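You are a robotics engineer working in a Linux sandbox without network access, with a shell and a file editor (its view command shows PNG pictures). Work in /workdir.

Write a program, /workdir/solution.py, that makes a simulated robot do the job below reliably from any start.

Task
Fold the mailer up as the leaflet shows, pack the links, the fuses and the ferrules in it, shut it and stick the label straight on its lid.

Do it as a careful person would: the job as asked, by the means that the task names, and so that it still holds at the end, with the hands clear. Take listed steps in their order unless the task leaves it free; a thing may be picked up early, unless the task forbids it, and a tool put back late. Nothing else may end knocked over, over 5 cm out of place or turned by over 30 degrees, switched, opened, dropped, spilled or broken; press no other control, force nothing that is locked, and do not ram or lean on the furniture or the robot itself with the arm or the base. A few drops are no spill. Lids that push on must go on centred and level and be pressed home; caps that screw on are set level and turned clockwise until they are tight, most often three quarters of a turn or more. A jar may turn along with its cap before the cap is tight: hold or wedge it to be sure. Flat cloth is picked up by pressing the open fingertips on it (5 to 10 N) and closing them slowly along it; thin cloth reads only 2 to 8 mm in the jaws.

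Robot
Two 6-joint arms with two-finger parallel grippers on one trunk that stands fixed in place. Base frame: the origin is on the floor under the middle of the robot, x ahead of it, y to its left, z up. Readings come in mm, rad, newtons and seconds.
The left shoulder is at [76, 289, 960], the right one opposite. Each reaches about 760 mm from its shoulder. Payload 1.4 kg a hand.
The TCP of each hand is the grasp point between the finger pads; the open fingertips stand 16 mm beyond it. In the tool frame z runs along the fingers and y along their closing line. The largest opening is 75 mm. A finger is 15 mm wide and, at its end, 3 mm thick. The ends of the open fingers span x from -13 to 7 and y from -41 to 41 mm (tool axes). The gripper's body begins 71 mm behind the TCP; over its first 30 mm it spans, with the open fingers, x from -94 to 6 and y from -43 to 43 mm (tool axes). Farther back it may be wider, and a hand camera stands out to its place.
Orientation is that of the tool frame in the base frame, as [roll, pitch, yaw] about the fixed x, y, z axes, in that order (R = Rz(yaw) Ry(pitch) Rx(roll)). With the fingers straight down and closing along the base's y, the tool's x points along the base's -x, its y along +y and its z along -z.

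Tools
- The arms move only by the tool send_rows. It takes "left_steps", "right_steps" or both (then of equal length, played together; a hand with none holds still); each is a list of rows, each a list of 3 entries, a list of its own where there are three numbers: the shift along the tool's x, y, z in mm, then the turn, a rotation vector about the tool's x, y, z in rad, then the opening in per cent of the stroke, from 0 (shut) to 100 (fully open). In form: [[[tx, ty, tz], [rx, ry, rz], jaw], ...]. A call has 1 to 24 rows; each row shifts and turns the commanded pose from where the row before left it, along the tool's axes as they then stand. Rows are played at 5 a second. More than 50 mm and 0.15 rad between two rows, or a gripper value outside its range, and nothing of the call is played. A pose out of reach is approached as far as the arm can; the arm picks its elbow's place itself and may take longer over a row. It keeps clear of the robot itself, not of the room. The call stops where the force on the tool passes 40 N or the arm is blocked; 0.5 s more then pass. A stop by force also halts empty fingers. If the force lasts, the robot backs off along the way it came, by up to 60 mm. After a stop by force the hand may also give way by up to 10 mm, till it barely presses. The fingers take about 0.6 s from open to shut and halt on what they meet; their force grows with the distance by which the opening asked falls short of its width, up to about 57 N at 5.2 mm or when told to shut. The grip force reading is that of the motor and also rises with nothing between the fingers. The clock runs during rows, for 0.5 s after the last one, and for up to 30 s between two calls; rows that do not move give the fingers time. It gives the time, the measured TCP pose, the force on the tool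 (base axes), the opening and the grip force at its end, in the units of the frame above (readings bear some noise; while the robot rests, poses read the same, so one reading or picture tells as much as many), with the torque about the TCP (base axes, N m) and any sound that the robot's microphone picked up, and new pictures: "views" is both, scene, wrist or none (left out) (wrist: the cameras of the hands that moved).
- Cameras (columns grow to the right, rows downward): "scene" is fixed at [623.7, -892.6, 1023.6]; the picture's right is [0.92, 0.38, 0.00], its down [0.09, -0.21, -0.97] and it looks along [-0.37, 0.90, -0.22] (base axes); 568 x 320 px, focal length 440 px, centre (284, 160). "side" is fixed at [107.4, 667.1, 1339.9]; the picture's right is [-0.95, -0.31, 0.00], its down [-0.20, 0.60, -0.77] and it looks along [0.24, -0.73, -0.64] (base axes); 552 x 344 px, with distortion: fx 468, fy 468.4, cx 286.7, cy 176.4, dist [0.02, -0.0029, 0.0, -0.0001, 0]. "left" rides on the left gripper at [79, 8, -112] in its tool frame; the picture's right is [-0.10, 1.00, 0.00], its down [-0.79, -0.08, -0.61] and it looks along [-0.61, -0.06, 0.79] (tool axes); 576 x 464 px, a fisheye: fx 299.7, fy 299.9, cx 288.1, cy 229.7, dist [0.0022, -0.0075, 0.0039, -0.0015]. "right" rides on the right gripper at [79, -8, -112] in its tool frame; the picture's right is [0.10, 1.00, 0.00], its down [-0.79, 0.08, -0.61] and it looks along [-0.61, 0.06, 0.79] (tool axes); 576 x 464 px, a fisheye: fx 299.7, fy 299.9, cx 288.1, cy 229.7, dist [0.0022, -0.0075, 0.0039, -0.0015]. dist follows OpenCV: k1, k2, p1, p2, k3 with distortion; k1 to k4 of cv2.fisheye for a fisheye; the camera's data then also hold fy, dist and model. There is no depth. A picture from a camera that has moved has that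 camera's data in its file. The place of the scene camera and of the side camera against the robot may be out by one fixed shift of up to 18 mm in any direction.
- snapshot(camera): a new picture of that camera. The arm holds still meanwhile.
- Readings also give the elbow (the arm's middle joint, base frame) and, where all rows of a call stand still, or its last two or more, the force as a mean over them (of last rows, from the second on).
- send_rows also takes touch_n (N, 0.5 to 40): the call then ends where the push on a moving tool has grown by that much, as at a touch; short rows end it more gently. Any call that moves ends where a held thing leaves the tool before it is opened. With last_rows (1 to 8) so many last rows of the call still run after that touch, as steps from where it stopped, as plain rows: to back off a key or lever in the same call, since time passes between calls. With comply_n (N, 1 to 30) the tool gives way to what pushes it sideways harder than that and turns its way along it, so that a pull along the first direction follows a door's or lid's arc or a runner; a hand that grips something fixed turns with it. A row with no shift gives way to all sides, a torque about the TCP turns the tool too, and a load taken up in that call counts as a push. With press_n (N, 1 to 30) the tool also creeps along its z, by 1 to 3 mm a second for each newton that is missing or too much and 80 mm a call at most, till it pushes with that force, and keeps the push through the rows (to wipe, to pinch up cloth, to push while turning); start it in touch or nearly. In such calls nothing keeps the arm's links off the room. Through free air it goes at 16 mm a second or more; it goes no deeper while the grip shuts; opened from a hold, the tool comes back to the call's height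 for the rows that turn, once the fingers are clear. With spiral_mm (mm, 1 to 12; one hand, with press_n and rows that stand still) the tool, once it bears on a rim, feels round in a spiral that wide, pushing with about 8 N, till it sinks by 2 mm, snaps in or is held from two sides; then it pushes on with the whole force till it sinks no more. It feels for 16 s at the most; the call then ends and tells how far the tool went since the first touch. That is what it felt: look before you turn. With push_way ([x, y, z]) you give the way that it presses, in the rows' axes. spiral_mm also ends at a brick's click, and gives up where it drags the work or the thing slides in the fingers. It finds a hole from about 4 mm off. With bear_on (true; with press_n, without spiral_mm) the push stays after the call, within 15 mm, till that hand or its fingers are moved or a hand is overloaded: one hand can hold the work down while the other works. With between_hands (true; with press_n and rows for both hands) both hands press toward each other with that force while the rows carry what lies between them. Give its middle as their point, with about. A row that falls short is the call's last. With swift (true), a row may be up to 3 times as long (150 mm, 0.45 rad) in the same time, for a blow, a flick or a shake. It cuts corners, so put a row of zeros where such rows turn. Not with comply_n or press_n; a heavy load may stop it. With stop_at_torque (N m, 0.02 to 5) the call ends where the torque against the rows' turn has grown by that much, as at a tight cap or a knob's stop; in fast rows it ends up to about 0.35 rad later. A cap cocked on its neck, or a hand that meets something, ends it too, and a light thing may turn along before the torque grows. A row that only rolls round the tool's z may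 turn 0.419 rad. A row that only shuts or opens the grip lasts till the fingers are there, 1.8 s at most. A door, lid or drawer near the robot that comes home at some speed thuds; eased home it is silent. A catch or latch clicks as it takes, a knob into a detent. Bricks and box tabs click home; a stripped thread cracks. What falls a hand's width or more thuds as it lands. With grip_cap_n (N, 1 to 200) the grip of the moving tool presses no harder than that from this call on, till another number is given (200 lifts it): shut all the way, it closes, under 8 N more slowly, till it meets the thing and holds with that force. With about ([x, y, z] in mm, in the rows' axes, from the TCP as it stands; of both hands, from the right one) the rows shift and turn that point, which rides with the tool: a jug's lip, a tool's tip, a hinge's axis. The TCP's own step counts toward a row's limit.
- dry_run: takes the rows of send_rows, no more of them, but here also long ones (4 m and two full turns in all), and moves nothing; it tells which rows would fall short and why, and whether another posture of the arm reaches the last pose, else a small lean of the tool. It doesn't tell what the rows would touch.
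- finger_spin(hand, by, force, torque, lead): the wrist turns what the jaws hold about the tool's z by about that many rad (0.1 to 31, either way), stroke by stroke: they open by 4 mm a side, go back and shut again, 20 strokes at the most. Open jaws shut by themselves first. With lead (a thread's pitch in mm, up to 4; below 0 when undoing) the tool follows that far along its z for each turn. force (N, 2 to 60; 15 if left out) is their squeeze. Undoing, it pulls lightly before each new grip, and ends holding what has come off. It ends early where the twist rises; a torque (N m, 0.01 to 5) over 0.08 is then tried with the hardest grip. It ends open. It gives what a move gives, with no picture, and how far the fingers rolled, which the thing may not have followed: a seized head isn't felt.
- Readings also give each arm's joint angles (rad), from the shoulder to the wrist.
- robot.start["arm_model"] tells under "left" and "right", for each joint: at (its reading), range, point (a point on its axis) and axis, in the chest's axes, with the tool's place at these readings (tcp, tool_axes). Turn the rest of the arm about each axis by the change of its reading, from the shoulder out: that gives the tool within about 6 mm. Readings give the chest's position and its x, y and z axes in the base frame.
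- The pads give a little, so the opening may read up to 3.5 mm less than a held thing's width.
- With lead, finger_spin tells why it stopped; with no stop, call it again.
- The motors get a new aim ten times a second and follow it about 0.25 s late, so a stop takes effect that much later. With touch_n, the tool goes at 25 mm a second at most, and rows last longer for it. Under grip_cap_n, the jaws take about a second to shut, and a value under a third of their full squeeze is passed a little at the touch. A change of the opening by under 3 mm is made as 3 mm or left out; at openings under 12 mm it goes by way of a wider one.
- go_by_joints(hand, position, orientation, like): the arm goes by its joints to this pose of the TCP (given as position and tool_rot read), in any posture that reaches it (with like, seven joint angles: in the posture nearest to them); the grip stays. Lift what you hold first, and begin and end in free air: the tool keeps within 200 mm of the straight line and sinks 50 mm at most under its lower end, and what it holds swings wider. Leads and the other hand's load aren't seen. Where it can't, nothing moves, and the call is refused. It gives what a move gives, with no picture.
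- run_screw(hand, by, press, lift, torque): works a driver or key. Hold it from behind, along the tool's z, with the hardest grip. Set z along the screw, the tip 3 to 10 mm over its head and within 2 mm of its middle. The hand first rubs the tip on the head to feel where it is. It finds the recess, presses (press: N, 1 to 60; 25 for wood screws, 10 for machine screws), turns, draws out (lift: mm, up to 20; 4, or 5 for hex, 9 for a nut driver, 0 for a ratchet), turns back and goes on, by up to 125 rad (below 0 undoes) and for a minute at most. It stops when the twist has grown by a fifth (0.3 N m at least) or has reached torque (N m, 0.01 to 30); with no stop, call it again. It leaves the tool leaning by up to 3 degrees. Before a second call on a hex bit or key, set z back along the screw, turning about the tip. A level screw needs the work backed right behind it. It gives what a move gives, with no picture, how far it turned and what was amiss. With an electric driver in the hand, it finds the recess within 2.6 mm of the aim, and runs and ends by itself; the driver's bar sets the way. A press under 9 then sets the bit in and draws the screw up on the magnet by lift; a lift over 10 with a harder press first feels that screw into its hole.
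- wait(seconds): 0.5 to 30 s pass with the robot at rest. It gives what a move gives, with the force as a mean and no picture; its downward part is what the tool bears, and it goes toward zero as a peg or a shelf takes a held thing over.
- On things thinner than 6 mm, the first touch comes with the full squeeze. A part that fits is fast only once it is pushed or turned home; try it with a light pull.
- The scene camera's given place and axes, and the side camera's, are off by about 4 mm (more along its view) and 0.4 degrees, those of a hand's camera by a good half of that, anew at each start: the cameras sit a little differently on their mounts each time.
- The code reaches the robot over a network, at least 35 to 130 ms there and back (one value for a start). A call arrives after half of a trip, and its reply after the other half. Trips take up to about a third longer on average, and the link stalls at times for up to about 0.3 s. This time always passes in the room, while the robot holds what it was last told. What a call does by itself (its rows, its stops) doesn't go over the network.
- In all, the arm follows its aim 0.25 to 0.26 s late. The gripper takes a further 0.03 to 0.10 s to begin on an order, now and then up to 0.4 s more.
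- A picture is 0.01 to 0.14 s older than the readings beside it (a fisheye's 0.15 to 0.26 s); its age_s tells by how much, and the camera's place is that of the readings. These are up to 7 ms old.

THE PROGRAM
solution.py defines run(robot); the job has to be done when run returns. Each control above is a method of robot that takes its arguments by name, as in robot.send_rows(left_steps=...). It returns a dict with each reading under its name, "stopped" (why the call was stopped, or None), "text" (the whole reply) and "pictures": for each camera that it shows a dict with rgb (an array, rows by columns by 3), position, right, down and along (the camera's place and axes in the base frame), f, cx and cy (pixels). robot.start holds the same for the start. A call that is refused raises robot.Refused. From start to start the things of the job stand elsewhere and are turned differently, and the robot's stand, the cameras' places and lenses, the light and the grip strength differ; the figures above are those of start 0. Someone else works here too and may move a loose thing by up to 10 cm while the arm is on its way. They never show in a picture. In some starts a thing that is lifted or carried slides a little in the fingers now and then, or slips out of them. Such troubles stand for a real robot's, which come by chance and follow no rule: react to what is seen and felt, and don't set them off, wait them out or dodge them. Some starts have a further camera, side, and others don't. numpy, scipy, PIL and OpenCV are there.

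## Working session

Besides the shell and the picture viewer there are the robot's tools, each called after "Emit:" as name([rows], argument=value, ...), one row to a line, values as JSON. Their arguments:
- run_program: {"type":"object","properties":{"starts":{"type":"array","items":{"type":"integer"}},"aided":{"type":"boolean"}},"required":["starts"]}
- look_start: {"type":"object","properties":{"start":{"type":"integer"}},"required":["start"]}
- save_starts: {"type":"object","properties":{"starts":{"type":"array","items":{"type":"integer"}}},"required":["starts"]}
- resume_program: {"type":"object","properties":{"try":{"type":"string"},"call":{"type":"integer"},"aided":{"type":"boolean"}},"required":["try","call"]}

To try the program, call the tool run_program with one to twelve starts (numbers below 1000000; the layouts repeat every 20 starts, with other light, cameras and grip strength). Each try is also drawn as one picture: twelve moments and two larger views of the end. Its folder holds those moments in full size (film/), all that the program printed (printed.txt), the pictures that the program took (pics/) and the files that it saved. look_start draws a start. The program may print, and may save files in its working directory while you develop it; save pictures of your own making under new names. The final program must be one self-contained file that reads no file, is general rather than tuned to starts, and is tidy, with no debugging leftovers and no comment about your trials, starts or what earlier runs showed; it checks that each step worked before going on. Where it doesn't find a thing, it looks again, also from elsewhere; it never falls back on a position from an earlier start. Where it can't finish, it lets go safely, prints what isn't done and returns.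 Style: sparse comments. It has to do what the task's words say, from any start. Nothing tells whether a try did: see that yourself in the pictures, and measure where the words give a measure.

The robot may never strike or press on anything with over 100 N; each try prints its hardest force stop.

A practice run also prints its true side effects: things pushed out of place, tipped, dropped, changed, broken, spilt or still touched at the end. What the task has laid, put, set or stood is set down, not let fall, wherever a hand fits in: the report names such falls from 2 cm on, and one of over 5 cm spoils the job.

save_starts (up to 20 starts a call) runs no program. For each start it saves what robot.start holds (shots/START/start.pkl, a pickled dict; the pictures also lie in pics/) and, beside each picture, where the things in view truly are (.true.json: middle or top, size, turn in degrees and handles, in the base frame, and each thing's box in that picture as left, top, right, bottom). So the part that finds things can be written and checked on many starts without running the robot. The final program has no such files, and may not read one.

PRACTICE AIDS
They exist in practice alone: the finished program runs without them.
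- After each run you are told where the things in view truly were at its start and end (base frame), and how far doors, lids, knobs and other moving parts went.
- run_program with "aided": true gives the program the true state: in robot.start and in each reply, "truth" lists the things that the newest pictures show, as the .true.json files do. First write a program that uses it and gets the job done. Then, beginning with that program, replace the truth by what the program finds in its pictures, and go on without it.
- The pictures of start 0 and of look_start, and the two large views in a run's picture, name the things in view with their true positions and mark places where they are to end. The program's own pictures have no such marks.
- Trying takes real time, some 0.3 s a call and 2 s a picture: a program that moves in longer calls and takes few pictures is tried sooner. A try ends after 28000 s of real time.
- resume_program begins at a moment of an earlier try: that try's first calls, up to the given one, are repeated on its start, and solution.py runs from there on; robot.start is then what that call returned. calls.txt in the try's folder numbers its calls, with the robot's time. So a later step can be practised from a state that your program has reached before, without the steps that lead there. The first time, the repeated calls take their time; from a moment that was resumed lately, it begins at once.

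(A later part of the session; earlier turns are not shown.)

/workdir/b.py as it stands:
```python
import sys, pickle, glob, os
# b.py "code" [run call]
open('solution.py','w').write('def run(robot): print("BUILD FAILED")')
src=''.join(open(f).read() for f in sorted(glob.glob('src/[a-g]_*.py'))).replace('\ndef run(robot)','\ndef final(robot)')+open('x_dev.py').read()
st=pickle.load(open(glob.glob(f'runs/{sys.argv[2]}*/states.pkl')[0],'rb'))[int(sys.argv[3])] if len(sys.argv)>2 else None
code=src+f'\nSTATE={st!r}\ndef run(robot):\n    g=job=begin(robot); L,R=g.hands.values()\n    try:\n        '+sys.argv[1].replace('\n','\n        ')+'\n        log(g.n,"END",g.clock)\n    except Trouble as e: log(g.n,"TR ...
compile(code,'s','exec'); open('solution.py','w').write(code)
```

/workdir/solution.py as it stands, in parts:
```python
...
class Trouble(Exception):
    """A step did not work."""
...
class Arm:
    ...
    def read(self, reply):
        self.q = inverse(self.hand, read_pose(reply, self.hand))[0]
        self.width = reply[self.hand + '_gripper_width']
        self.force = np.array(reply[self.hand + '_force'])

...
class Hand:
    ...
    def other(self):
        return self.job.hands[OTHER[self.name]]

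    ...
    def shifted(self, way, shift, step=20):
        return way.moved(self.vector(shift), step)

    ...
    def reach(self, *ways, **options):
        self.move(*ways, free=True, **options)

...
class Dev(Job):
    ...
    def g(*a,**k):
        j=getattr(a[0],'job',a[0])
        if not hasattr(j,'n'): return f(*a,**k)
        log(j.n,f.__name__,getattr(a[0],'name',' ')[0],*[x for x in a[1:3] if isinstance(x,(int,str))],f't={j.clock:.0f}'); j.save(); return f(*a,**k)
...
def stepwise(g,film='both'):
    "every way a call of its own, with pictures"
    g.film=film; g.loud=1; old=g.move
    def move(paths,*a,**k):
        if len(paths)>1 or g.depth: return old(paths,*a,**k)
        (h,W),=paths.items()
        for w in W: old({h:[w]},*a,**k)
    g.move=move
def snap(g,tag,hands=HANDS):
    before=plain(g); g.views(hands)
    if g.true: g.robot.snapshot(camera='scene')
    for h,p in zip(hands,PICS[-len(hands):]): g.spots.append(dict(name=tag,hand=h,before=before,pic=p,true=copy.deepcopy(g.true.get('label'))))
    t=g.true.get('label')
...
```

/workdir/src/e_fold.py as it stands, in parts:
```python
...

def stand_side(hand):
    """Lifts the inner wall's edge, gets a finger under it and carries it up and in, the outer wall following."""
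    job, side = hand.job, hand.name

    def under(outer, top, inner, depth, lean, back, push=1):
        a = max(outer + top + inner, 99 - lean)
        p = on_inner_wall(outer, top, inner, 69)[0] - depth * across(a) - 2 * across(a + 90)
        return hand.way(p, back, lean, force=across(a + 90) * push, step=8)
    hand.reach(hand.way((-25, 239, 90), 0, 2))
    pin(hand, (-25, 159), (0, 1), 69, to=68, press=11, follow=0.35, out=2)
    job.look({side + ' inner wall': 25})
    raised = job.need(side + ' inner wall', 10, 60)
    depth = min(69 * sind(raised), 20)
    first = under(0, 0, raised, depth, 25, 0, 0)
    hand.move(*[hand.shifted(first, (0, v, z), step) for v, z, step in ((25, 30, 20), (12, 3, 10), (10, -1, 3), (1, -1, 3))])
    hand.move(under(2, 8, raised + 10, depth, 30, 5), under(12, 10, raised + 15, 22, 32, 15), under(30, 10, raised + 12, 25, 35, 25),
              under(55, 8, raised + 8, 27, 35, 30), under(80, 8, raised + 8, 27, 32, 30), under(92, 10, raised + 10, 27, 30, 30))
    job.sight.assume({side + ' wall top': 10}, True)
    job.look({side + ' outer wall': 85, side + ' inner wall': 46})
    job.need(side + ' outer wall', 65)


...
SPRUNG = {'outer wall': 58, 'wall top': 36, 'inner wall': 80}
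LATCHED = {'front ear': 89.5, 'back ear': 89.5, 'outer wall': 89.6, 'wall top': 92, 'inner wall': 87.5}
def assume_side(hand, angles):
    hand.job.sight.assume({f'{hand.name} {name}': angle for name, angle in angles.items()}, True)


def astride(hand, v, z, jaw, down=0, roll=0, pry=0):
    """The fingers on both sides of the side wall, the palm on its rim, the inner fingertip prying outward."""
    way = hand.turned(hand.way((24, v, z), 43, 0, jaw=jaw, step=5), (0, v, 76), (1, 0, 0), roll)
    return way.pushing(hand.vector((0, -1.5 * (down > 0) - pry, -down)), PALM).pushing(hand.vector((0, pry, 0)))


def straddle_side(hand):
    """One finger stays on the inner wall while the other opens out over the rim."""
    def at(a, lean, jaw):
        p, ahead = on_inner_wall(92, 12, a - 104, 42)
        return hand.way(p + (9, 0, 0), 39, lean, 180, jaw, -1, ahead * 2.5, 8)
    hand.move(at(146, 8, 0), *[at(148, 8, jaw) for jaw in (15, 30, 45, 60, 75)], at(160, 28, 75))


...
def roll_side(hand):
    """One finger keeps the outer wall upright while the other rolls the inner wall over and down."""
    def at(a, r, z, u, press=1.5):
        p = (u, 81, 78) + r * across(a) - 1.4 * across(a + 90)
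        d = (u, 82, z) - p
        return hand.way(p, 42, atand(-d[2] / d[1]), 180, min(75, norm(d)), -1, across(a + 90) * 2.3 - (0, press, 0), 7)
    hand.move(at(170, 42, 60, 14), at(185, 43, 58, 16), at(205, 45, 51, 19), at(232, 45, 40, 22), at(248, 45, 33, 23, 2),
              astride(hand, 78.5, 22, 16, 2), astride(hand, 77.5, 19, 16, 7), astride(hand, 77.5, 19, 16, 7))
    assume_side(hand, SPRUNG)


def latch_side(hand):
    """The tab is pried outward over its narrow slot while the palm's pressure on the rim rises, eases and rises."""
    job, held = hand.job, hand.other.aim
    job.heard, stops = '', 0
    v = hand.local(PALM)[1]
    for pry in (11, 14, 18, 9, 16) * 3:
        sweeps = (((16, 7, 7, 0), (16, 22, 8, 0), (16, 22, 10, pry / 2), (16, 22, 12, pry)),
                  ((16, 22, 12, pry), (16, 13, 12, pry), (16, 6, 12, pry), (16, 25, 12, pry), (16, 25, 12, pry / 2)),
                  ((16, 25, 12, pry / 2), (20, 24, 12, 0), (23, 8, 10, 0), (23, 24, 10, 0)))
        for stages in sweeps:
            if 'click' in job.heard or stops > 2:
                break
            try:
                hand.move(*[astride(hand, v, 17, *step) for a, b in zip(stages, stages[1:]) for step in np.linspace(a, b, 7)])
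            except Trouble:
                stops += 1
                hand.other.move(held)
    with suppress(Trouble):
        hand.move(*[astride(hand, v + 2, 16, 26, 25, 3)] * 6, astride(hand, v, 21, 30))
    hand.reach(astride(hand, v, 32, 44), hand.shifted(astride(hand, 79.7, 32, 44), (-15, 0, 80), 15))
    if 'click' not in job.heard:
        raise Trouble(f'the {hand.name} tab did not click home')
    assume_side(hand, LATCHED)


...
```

Emit:
resume_program(try="147_start137", call=206, aided=true)

```text
start 137: the program ran to its end; ended at 552 s after 47 calls; force stops 1, the hardest at 40 N; side effects: none; picture: runs/152_start137/film.png
truly, at the start (base frame, mm): mailer middle [381.0, 100.0, 721.0], turned -63.0 degrees; links middle [594.0, -335.0, 737.0], turned -93.0 degrees; mailer inside top [385.0, 102.0, 723.0], turned -63.0 degrees; fuses middle [517.0, -331.0, 737.0], turned -93.0 degrees; ferrules middle [439.0, -327.0, 737.0], turned -93.0 degrees; label middle [446.0, 469.0, 795.0], turned -91.0 degrees; mailer left outer wall middle [326.0, 205.0, 721.0], turned to -0.0 degrees (shut 90.0, open 0.0); mailer left back ear middle [410.0, 230.0, 721.0], turned to 0.0 degrees (shut 90.0, open 0.0); mailer back wall middle [459.0, 140.0, 721.0], turned to -0.0 degrees (shut 90.0, open 0.0); mailer left wall top middle [309.0, 240.0, 721.0], turned to -0.0 degrees (shut 90.0, open 0.0); mailer left front ear middle [258.0, 152.0, 721.0], turned to -0.0 degrees (shut 90.0, open 0.0); mailer front wall middle [304.0, 60.0, 721.0], turned to 0.0 degrees (shut 90.0, open 0.0); mailer left inner wall middle [291.0, 274.0, 721.0], turned to -0.0 degrees (shut 90.0, open 0.0); mailer left lid wing middle [489.0, 266.0, 721.0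], turned to 0.0 degrees (shut 90.0, open 0.0); mailer lid middle [534.0, 179.0, 721.0], turned to -0.0 degrees (shut 90.0, open 0.0); mailer right outer wall middle [436.0, -6.0, 721.0], turned to -0.0 degrees (shut 90.0, open 0.0)
truly, at the end (base frame, mm): mailer middle [385.0, -4.0, 721.0], turned -90.0 degrees; links middle [594.0, -335.0, 737.0], turned -93.0 degrees; fuses middle [517.0, -331.0, 737.0], turned -93.0 degrees; ferrules middle [439.0, -327.0, 737.0], turned -93.0 degrees; label middle [446.0, 469.0, 795.0], turned -91.0 degrees; mailer right lid wing middle [440.0, -102.0, 842.0], turned to -6.6 degrees (shut 90.0, open 0.0); mailer left lid wing middle [437.0, 94.0, 842.0], turned to 0.0 degrees (shut 90.0, open 0.0); mailer left wall top middle [385.0, 76.0, 793.0], turned to 88.1 degrees (shut 90.0, open 0.0); mailer right wall top middle [385.0, -84.0, 792.0], turned to 92.3 degrees (shut 90.0, open 0.0); mailer left outer wall middle [385.0, 80.0, 757.0], turned to 89.6 degrees (shut 90.0, open 0.0); mailer right outer wall middle [385.0, -87.0, 757.0], turned to 89.6 degrees (shut 90.0, open 0.0); mailer left inner wall middle [385.0, 73.0, 758.0], turned to 91.3 degrees (shut 90.0, open 0.0); mailer right inner wall middle [385.0, -80.0, 758.0], turned to 87.1 degrees (shut 90.0, open 0.0); mailer left back ear middle [414.0, 76.0, 756.0], turned to 89.5 degrees (shut 90.0, open 0.0); mailer tuck flap middle [437.0, -4.0, 924.0], turned to -0.0 degrees (shut 90.0, open 0.0); mailer lid middle [437.0, -4.0, 842.0], turned to 0.6 degrees (shut 90.0, open 0.0)
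truly, parts that move: mailer left outer wall turns from 90 (shut) to 0 (open) degrees: -0 at the start, -0 to 90.4 on the way, 89.6 at the end; mailer left back ear turns from 90 (shut) to 0 (open) degrees: 0 at the start, 0 to 90.9 on the way, 89.5 at the end; mailer back wall turns from 90 (shut) to 0 (open) degrees: -0 at the start, -0 to 89.4 on the way, 89.4 at the end; mailer left wall top turns from 90 (shut) to 0 (open) degrees: -0 at the start, -0 to 88.1 on the way, 88.1 at the end; mailer left front ear turns from 90 (shut) to 0 (open) degrees: -0 at the start, -0 to 90.9 on the way, 89.5 at the end; mailer front wall turns from 90 (shut) to 0 (open) degrees: 0 at the start, 0 to 90.5 on the way, 90.5 at the end; mailer left inner wall turns from 90 (shut) to 0 (open) degrees: -0 at the start, -0 to 120.2 on the way, 91.3 at the end; mailer left lid wing turns from 90 (shut) to 0 (open) degrees: 0 at the start, 0 to 0 on the way, 0 at the end
```

```bash
cd /workdir && cut -c1-190 runs/152_start137/log.txt | sed -n '19,50p'
```

```text
 228 look LfrontE=89 LbackE=89 Louter=51 Ltop=37 Linner=73 | e0,-1,-1 LfrontE-1(8) LbackE-2(10) Louter-0(114) Linner+2(31)
229 grip_front_wall r t=494
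  230 approach r e-2,0,-1 F-3,0,1 w44 
 232 look | e-2,-1,-1
  234 grip_front_wall r e3,-1,2 F-1,0,1 w2 
  235 grip_front_wall r e-1,3,-3 F-1,-2,22 w2 
235 slide r t=504
  236 slide r e2,-1,1 F-2,0,19 w2 
  237 fold_side l e0,-2,0 F-4,-2,1 w0 
  238 fold_side l e0,0,2 F3,0,0 w0 
238 straddle_again l t=510
  239 straddle_again l e-1,1,-1 F-2,1,2 w70 
  240 straddle_again l e1,2,1 F0,3,-2 w71  Louter=90
240 roll_side l t=517
  241 roll_side l e-2,-1,1 F-3,3,8 w16  Ltop=66 Linner=108
241 latch_side l t=522
  242 latch_side l e-2,-5,-1 F-2,1,23 w17  Ltop=69
  ! 244 heard: click
  244 latch_side l e-3,-3,-2 F-2,-1,25 w17  box385,-4,0,0 Ltop=82 Linner=98
  245 latch_side l e0,-1,0 F0,-2,-2 w29  Ltop=88 Linner=91
  246 latch_side l e0,-1,2 F2,0,-2 w44 
  247 approach l e0,0,-2 F-3,-1,0 w0 
 249 look | e-2,0,0
250 slide r t=545
  251 slide r e1,0,1 F-2,-1,20 w2 
  252 free_front_wall r e3,-1,3 F-1,-1,1 w43 
  253 free_front_wall r e1,0,3 F-1,-1,-2 w0 
253 END 552.5
```

```bash
cd /workdir && python3 - <<'E'
p='src/e_fold.py'; s=open(p).read()
s=s.replace('''astride(hand, 77.5, 19, 16, 7), astride(hand, 77.5, 19, 16, 7))
    assume_side(hand, SPRUNG)
''','''astride(hand, 77.5, 19, 16, 7), astride(hand, 77.5, 19, 16, 7))
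''')
s=s.replace('''    job, held = hand.job, hand.other.aim
    job.heard, stops = '', 0
''','''    job, held, stops = hand.job, hand.other.aim, 0
''')
s=s.replace('''    hand.reach(astride(hand, v, 32, 44), hand.shifted(astride(hand, 79.7, 32, 44), (-15, 0, 80), 15))
    if 'click' not in job.heard:
        raise Trouble(f'the {hand.name} tab did not click home')
    assume_side(hand, LATCHED)
''','''    clicked = 'click' in job.heard
    if clicked:
        assume_side(hand, LATCHED)
    hand.reach(astride(hand, v, 32, 44), hand.shifted(astride(hand, 79.7, 32, 44), (-15, 0, 80), 15))
    if not clicked:
        raise Trouble(f'the {hand.name} tab did not click home')
''')
s=s.replace('''        stand_side(hand)
        straddle_side(hand)
    roll_side(hand)
''','''        stand_side(hand)
        straddle_side(hand)
        hand.job.heard = ''
    assume_side(hand, SPRUNG)
    roll_side(hand)
''')
open(p,'w').write(s)
E
grep -n 'latch_side r\|roll_side r' runs/148_start137/log.txt
python3 b.py "g.fix=0; g.take(robot.start); g.n=205; g.heard=''; g.loud=1; latch_side(L); L.approach(rest(L))" 148_start137 227; python3 - <<'E'
# make the first sweep end in a (harmless) force stop
s=open('/workdir/solution.py').read()
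s=s.replace("g.loud=1; latch_side(L)","""g.loud=1
        _sr=g.robot.r.send_rows; cnt=[0]
        class P:
            def __getattr__(s,n): return getattr(robot,n)
            def send_rows(s,**k):
                cnt[0]+=1
                if cnt[0]==1: k['touch_n']=5
                return _sr(**k)
        g.robot.r=P()
        latch_side(L)""")
open('/workdir/solution.py','w').write(s); compile(s,'s','exec')
E
```

```text
36:167 roll_side r t=318
38:171 latch_side r t=330
```

Emit:
resume_program(try="147_start137", call=205, aided=true)

```text
start 137: the program ran to its end; ended at 489 s after 11 calls; force stops 0; side effects: mb box front is still touched; picture: runs/153_start137/film.png
truly, at the start (base frame, mm): mailer middle [381.0, 100.0, 721.0], turned -63.0 degrees; links middle [594.0, -335.0, 737.0], turned -93.0 degrees; mailer inside top [385.0, 102.0, 723.0], turned -63.0 degrees; fuses middle [517.0, -331.0, 737.0], turned -93.0 degrees; ferrules middle [439.0, -327.0, 737.0], turned -93.0 degrees; label middle [446.0, 469.0, 795.0], turned -91.0 degrees; mailer left outer wall middle [326.0, 205.0, 721.0], turned to -0.0 degrees (shut 90.0, open 0.0); mailer left back ear middle [410.0, 230.0, 721.0], turned to 0.0 degrees (shut 90.0, open 0.0); mailer back wall middle [459.0, 140.0, 721.0], turned to -0.0 degrees (shut 90.0, open 0.0); mailer left wall top middle [309.0, 240.0, 721.0], turned to -0.0 degrees (shut 90.0, open 0.0); mailer left front ear middle [258.0, 152.0, 721.0], turned to -0.0 degrees (shut 90.0, open 0.0); mailer front wall middle [304.0, 60.0, 721.0], turned to 0.0 degrees (shut 90.0, open 0.0); mailer left inner wall middle [291.0, 274.0, 721.0], turned to -0.0 degrees (shut 90.0, open 0.0); mailer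 left lid wing middle [489.0, 266.0, 721.0], turned to 0.0 degrees (shut 90.0, open 0.0); mailer lid middle [534.0, 179.0, 721.0], turned to -0.0 degrees (shut 90.0, open 0.0); mailer right outer wall middle [436.0, -6.0, 721.0], turned to -0.0 degrees (shut 90.0, open 0.0)
truly, at the end (base frame, mm): mailer middle [382.0, -3.0, 722.0], turned -90.0 degrees; links middle [594.0, -335.0, 737.0], turned -93.0 degrees; fuses middle [517.0, -331.0, 737.0], turned -93.0 degrees; ferrules middle [439.0, -327.0, 737.0], turned -93.0 degrees; label middle [446.0, 469.0, 795.0], turned -91.0 degrees; mailer front wall middle [330.0, -3.0, 757.0], turned to 89.5 degrees (shut 90.0, open 0.0); mailer right wall top middle [382.0, -83.0, 792.0], turned to 92.3 degrees (shut 90.0, open 0.0); mailer right inner wall middle [382.0, -80.0, 758.0], turned to 87.1 degrees (shut 90.0, open 0.0); mailer right outer wall middle [382.0, -87.0, 757.0], turned to 89.6 degrees (shut 90.0, open 0.0); mailer right back ear middle [411.0, -83.0, 756.0], turned to 89.5 degrees (shut 90.0, open 0.0); mailer back wall middle [434.0, -3.0, 757.0], turned to 89.4 degrees (shut 90.0, open 0.0); mailer lid middle [434.0, -3.0, 842.0], turned to 0.7 degrees (shut 90.0, open 0.0); mailer left lid wing middle [433.0, 95.0, 842.0], turned to 0.0 degrees (shut 90.0, open 0.0); mailer left inner wall middle [381.0, 73.0, 758.0], turned to 86.5 degrees (shut 90.0, open 0.0); mailer left wall top middle [381.0, 77.0, 792.0], turned to 92.9 degrees (shut 90.0, open 0.0); mailer right lid wing middle [437.0, -101.0, 842.0], turned to -6.6 degrees (shut 90.0, open 0.0)
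truly, parts that move: mailer left outer wall turns from 90 (shut) to 0 (open) degrees: -0 at the start, -0 to 90.3 on the way, 89.6 at the end; mailer left back ear turns from 90 (shut) to 0 (open) degrees: 0 at the start, 0 to 0 on the way, 0 at the end; mailer back wall turns from 90 (shut) to 0 (open) degrees: -0 at the start, -0 to 89.4 on the way, 89.4 at the end; mailer left wall top turns from 90 (shut) to 0 (open) degrees: -0 at the start, -0 to 92.9 on the way, 92.9 at the end; mailer left front ear turns from 90 (shut) to 0 (open) degrees: -0 at the start, -0 to 90 on the way, 89.5 at the end; mailer front wall turns from 90 (shut) to 0 (open) degrees: 0 at the start, 0 to 89.5 on the way, 89.5 at the end; mailer left inner wall turns from 90 (shut) to 0 (open) degrees: -0 at the start, -0 to 120.2 on the way, 86.5 at the end; mailer left lid wing turns from 90 (shut) to 0 (open) degrees: 0 at the start, 0 to 0 on the way, 0 at the end
```

```bash
cd /workdir && cut -c1-190 runs/153_start137/log.txt | head -30
```

```text
205 latch_side l t=457
  ! 206 stopped in row 5 (left hand): the force on the tool changed by as much as was asked; the commanded pose now li
  206 latch_side l e0,0,0 F-1,0,1 w15 
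  207 latch_side r e-3,-2,0 F-1,2,20 w2 
  ! 208 heard: click
  209 latch_side l e-3,-2,-2 F-3,1,27 w18 
  210 latch_side l e-1,-5,-2 F2,-2,0 w28 
  212 latch_side l e0,-1,0 F1,0,-2 w44 
  213 approach l e0,1,-1 F-5,-1,-1 w0 
 215 look LfrontE=90 LbackE=90 Louter=90 Ltop=93 Linner=86 | e-2,0,0
216 END 489.0
```

```bash
cd /workdir && python3 b.py "g.fix=0; g.heard=''; assume_side(R,SPRUNG); v=78; R.reach(astride(R,v,21,30),astride(R,v,32,44),R.shifted(astride(R,79.7,32,44),(-15,0,80),15)); g.recover(STEPS[3][2]); g.film='scene'; g.attempt(*STEPS[3][1:])" 148_start137 171
```

```text
(no output)
```

Emit:
resume_program(try="148_start137", call=171, aided=true)

```text
start 137: the program ran to its end; ended at 414 s after 41 calls; force stops 0; side effects: none; picture: runs/154_start137/film.png
truly, at the start (base frame, mm): mailer middle [381.0, 100.0, 721.0], turned -63.0 degrees; links middle [594.0, -335.0, 737.0], turned -93.0 degrees; mailer inside top [385.0, 102.0, 723.0], turned -63.0 degrees; fuses middle [517.0, -331.0, 737.0], turned -93.0 degrees; ferrules middle [439.0, -327.0, 737.0], turned -93.0 degrees; label middle [446.0, 469.0, 795.0], turned -91.0 degrees; mailer left outer wall middle [326.0, 205.0, 721.0], turned to -0.0 degrees (shut 90.0, open 0.0); mailer left back ear middle [410.0, 230.0, 721.0], turned to 0.0 degrees (shut 90.0, open 0.0); mailer back wall middle [459.0, 140.0, 721.0], turned to -0.0 degrees (shut 90.0, open 0.0); mailer left wall top middle [309.0, 240.0, 721.0], turned to -0.0 degrees (shut 90.0, open 0.0); mailer left front ear middle [258.0, 152.0, 721.0], turned to -0.0 degrees (shut 90.0, open 0.0); mailer front wall middle [304.0, 60.0, 721.0], turned to 0.0 degrees (shut 90.0, open 0.0); mailer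 left inner wall middle [291.0, 274.0, 721.0], turned to -0.0 degrees (shut 90.0, open 0.0); mailer left lid wing middle [489.0, 266.0, 721.0], turned to 0.0 degrees (shut 90.0, open 0.0); mailer lid middle [534.0, 179.0, 721.0], turned to -0.0 degrees (shut 90.0, open 0.0); mailer right outer wall middle [436.0, -6.0, 721.0], turned to -0.0 degrees (shut 90.0, open 0.0)
truly, at the end (base frame, mm): mailer middle [386.0, -3.0, 721.0], turned -89.0 degrees; links middle [594.0, -335.0, 737.0], turned -93.0 degrees; mailer inside top [390.0, -3.0, 723.0], turned -89.0 degrees; fuses middle [517.0, -331.0, 737.0], turned -93.0 degrees; ferrules middle [439.0, -327.0, 737.0], turned -93.0 degrees; label middle [446.0, 469.0, 795.0], turned -91.0 degrees; mailer left lid wing middle [440.0, 96.0, 842.0], turned to 0.0 degrees (shut 90.0, open 0.0); mailer right lid wing middle [446.0, -100.0, 842.0], turned to -9.1 degrees (shut 90.0, open 0.0); mailer right wall top middle [388.0, -83.0, 793.0], turned to 87.5 degrees (shut 90.0, open 0.0); mailer left inner wall middle [384.0, 193.0, 722.0], turned to 0.0 degrees (shut 90.0, open 0.0); mailer left front ear middle [327.0, 98.0, 755.0], turned to -15.6 degrees (shut 90.0, open 0.0); mailer right outer wall middle [388.0, -86.0, 757.0], turned to 89.6 degrees (shut 90.0, open 0.0); mailer right front ear middle [358.0, -83.0, 756.0], turned to 89.5 degrees (shut 90.0, open 0.0); mailer left wall top middle [384.0, 155.0, 722.0], turned to -0.1 degrees (shut 90.0, open 0.0); mailer right inner wall middle [387.0, -79.0, 758.0], turned to 91.9 degrees (shut 90.0, open 0.0); mailer right back ear middle [417.0, -83.0, 756.0], turned to 89.4 degrees (shut 90.0, open 0.0)
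truly, parts that move: mailer left outer wall turns from 90 (shut) to 0 (open) degrees: -0 at the start, -0 to 0.3 on the way, 0.2 at the end; mailer left back ear turns from 90 (shut) to 0 (open) degrees: 0 at the start, -52.7 to 50.1 on the way, -26.4 at the end; mailer back wall turns from 90 (shut) to 0 (open) degrees: -0 at the start, -1 to 155.5 on the way, 88.5 at the end; mailer left wall top turns from 90 (shut) to 0 (open) degrees: -0 at the start, -0.1 to 1.1 on the way, -0.1 at the end; mailer left front ear turns from 90 (shut) to 0 (open) degrees: -0 at the start, -34.9 to -0 on the way, -15.6 at the end; mailer front wall turns from 90 (shut) to 0 (open) degrees: 0 at the start, 0 to 150.6 on the way, 88.8 at the end; mailer left inner wall turns from 90 (shut) to 0 (open) degrees: -0 at the start, -0 to 1.1 on the way, 0 at the end; mailer left lid wing turns from 90 (shut) to 0 (open) degrees: 0 at the start, 0 to 0 on the way, 0 at the end
```

```bash
cd /workdir && cut -c1-190 runs/154_start137/log.txt | head -40
```

```text
173 withdraw l t=333
176 withdraw r t=342
 184 look RfrontE=89 RbackE=88 Router=51 Rtop=26 Rinner=71 | e0,0,0 back+0(140)? RfrontE+1(6) RbackE-3(8) Router-1(75) Rtop+10 Rinner-9(24)
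185 grip_front_wall l t=351
 188 look | e-1,0,0 Rtop+10 Rinner-10
191 slide l t=362
193 trim_back_wall r t=366
194 straddle_again r t=369
196 roll_side r t=376
  ! 197 stopped in row 16 (right hand): the held thing left the tool; the commanded pose is now the measured one
199 latch_side r t=383
  ! 202 heard: click
 208 look box388,-3,1,0 back=88 Router=90 Rtop=88 Rinner=92 | e-2,0,-1
212 END 413.5
```

```bash
cd /workdir; cat src/[a-g]_*.py > solution.py && python3 -c "import ast;ast.parse(open('solution.py').read())" && cp -r src old/src_155 && sed -n '/^PALM = /,$p' src/e_fold.py | tail -52
```

```text
        p = (u, 81, 78) + r * across(a) - 1.4 * across(a + 90)
        d = (u, 82, z) - p
        return hand.way(p, 42, atand(-d[2] / d[1]), 180, min(75, norm(d)), -1, across(a + 90) * 2.3 - (0, press, 0), 7)
    hand.move(at(170, 42, 60, 14), at(185, 43, 58, 16), at(205, 45, 51, 19), at(232, 45, 40, 22), at(248, 45, 33, 23, 2),
              astride(hand, 78.5, 22, 16, 2), astride(hand, 77.5, 19, 16, 7), astride(hand, 77.5, 19, 16, 7))


def latch_side(hand):
    """The tab is pried outward over its narrow slot while the palm's pressure on the rim rises, eases and rises."""
    job, held, stops = hand.job, hand.other.aim, 0
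    v = hand.local(PALM)[1]
    for pry in (11, 14, 18, 9, 16) * 3:
        sweeps = (((16, 7, 7, 0), (16, 22, 8, 0), (16, 22, 10, pry / 2), (16, 22, 12, pry)),
                  ((16, 22, 12, pry), (16, 13, 12, pry), (16, 6, 12, pry), (16, 25, 12, pry), (16, 25, 12, pry / 2)),
                  ((16, 25, 12, pry / 2), (20, 24, 12, 0), (23, 8, 10, 0), (23, 24, 10, 0)))
        for stages in sweeps:
            if 'click' in job.heard or stops > 2:
                break
            try:
                hand.move(*[astride(hand, v, 17, *step) for a, b in zip(stages, stages[1:]) for step in np.linspace(a, b, 7)])
            except Trouble:
                stops += 1
                hand.other.move(held)
    with suppress(Trouble):
        hand.move(*[astride(hand, v + 2, 16, 26, 25, 3)] * 6, astride(hand, v, 21, 30))
    clicked = 'click' in job.heard
    if clicked:
        assume_side(hand, LATCHED)
    hand.reach(astride(hand, v, 32, 44), hand.shifted(astride(hand, 79.7, 32, 44), (-15, 0, 80), 15))
    if not clicked:
        raise Trouble(f'the {hand.name} tab did not click home')


def fold_side(hand, first):
    rolled = hand.job.angles[hand.name + ' inner wall'] > 60
    hand.reach(hand.way((20, 200, 130), 5, 40))
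    if not rolled:
        fold_ear(hand, 1, first)
        fold_ear(hand, -1, False)
    if first:
        trim_back_wall(hand)
    hand.reach(hand.way((-10, 210, 130), 5, 20, 135))
    if rolled:
        straddle_again(hand)
    else:
        stand_side(hand)
        straddle_side(hand)
        hand.job.heard = ''
    assume_side(hand, SPRUNG)
    roll_side(hand)
    latch_side(hand)
    hand.approach(rest(hand))
```

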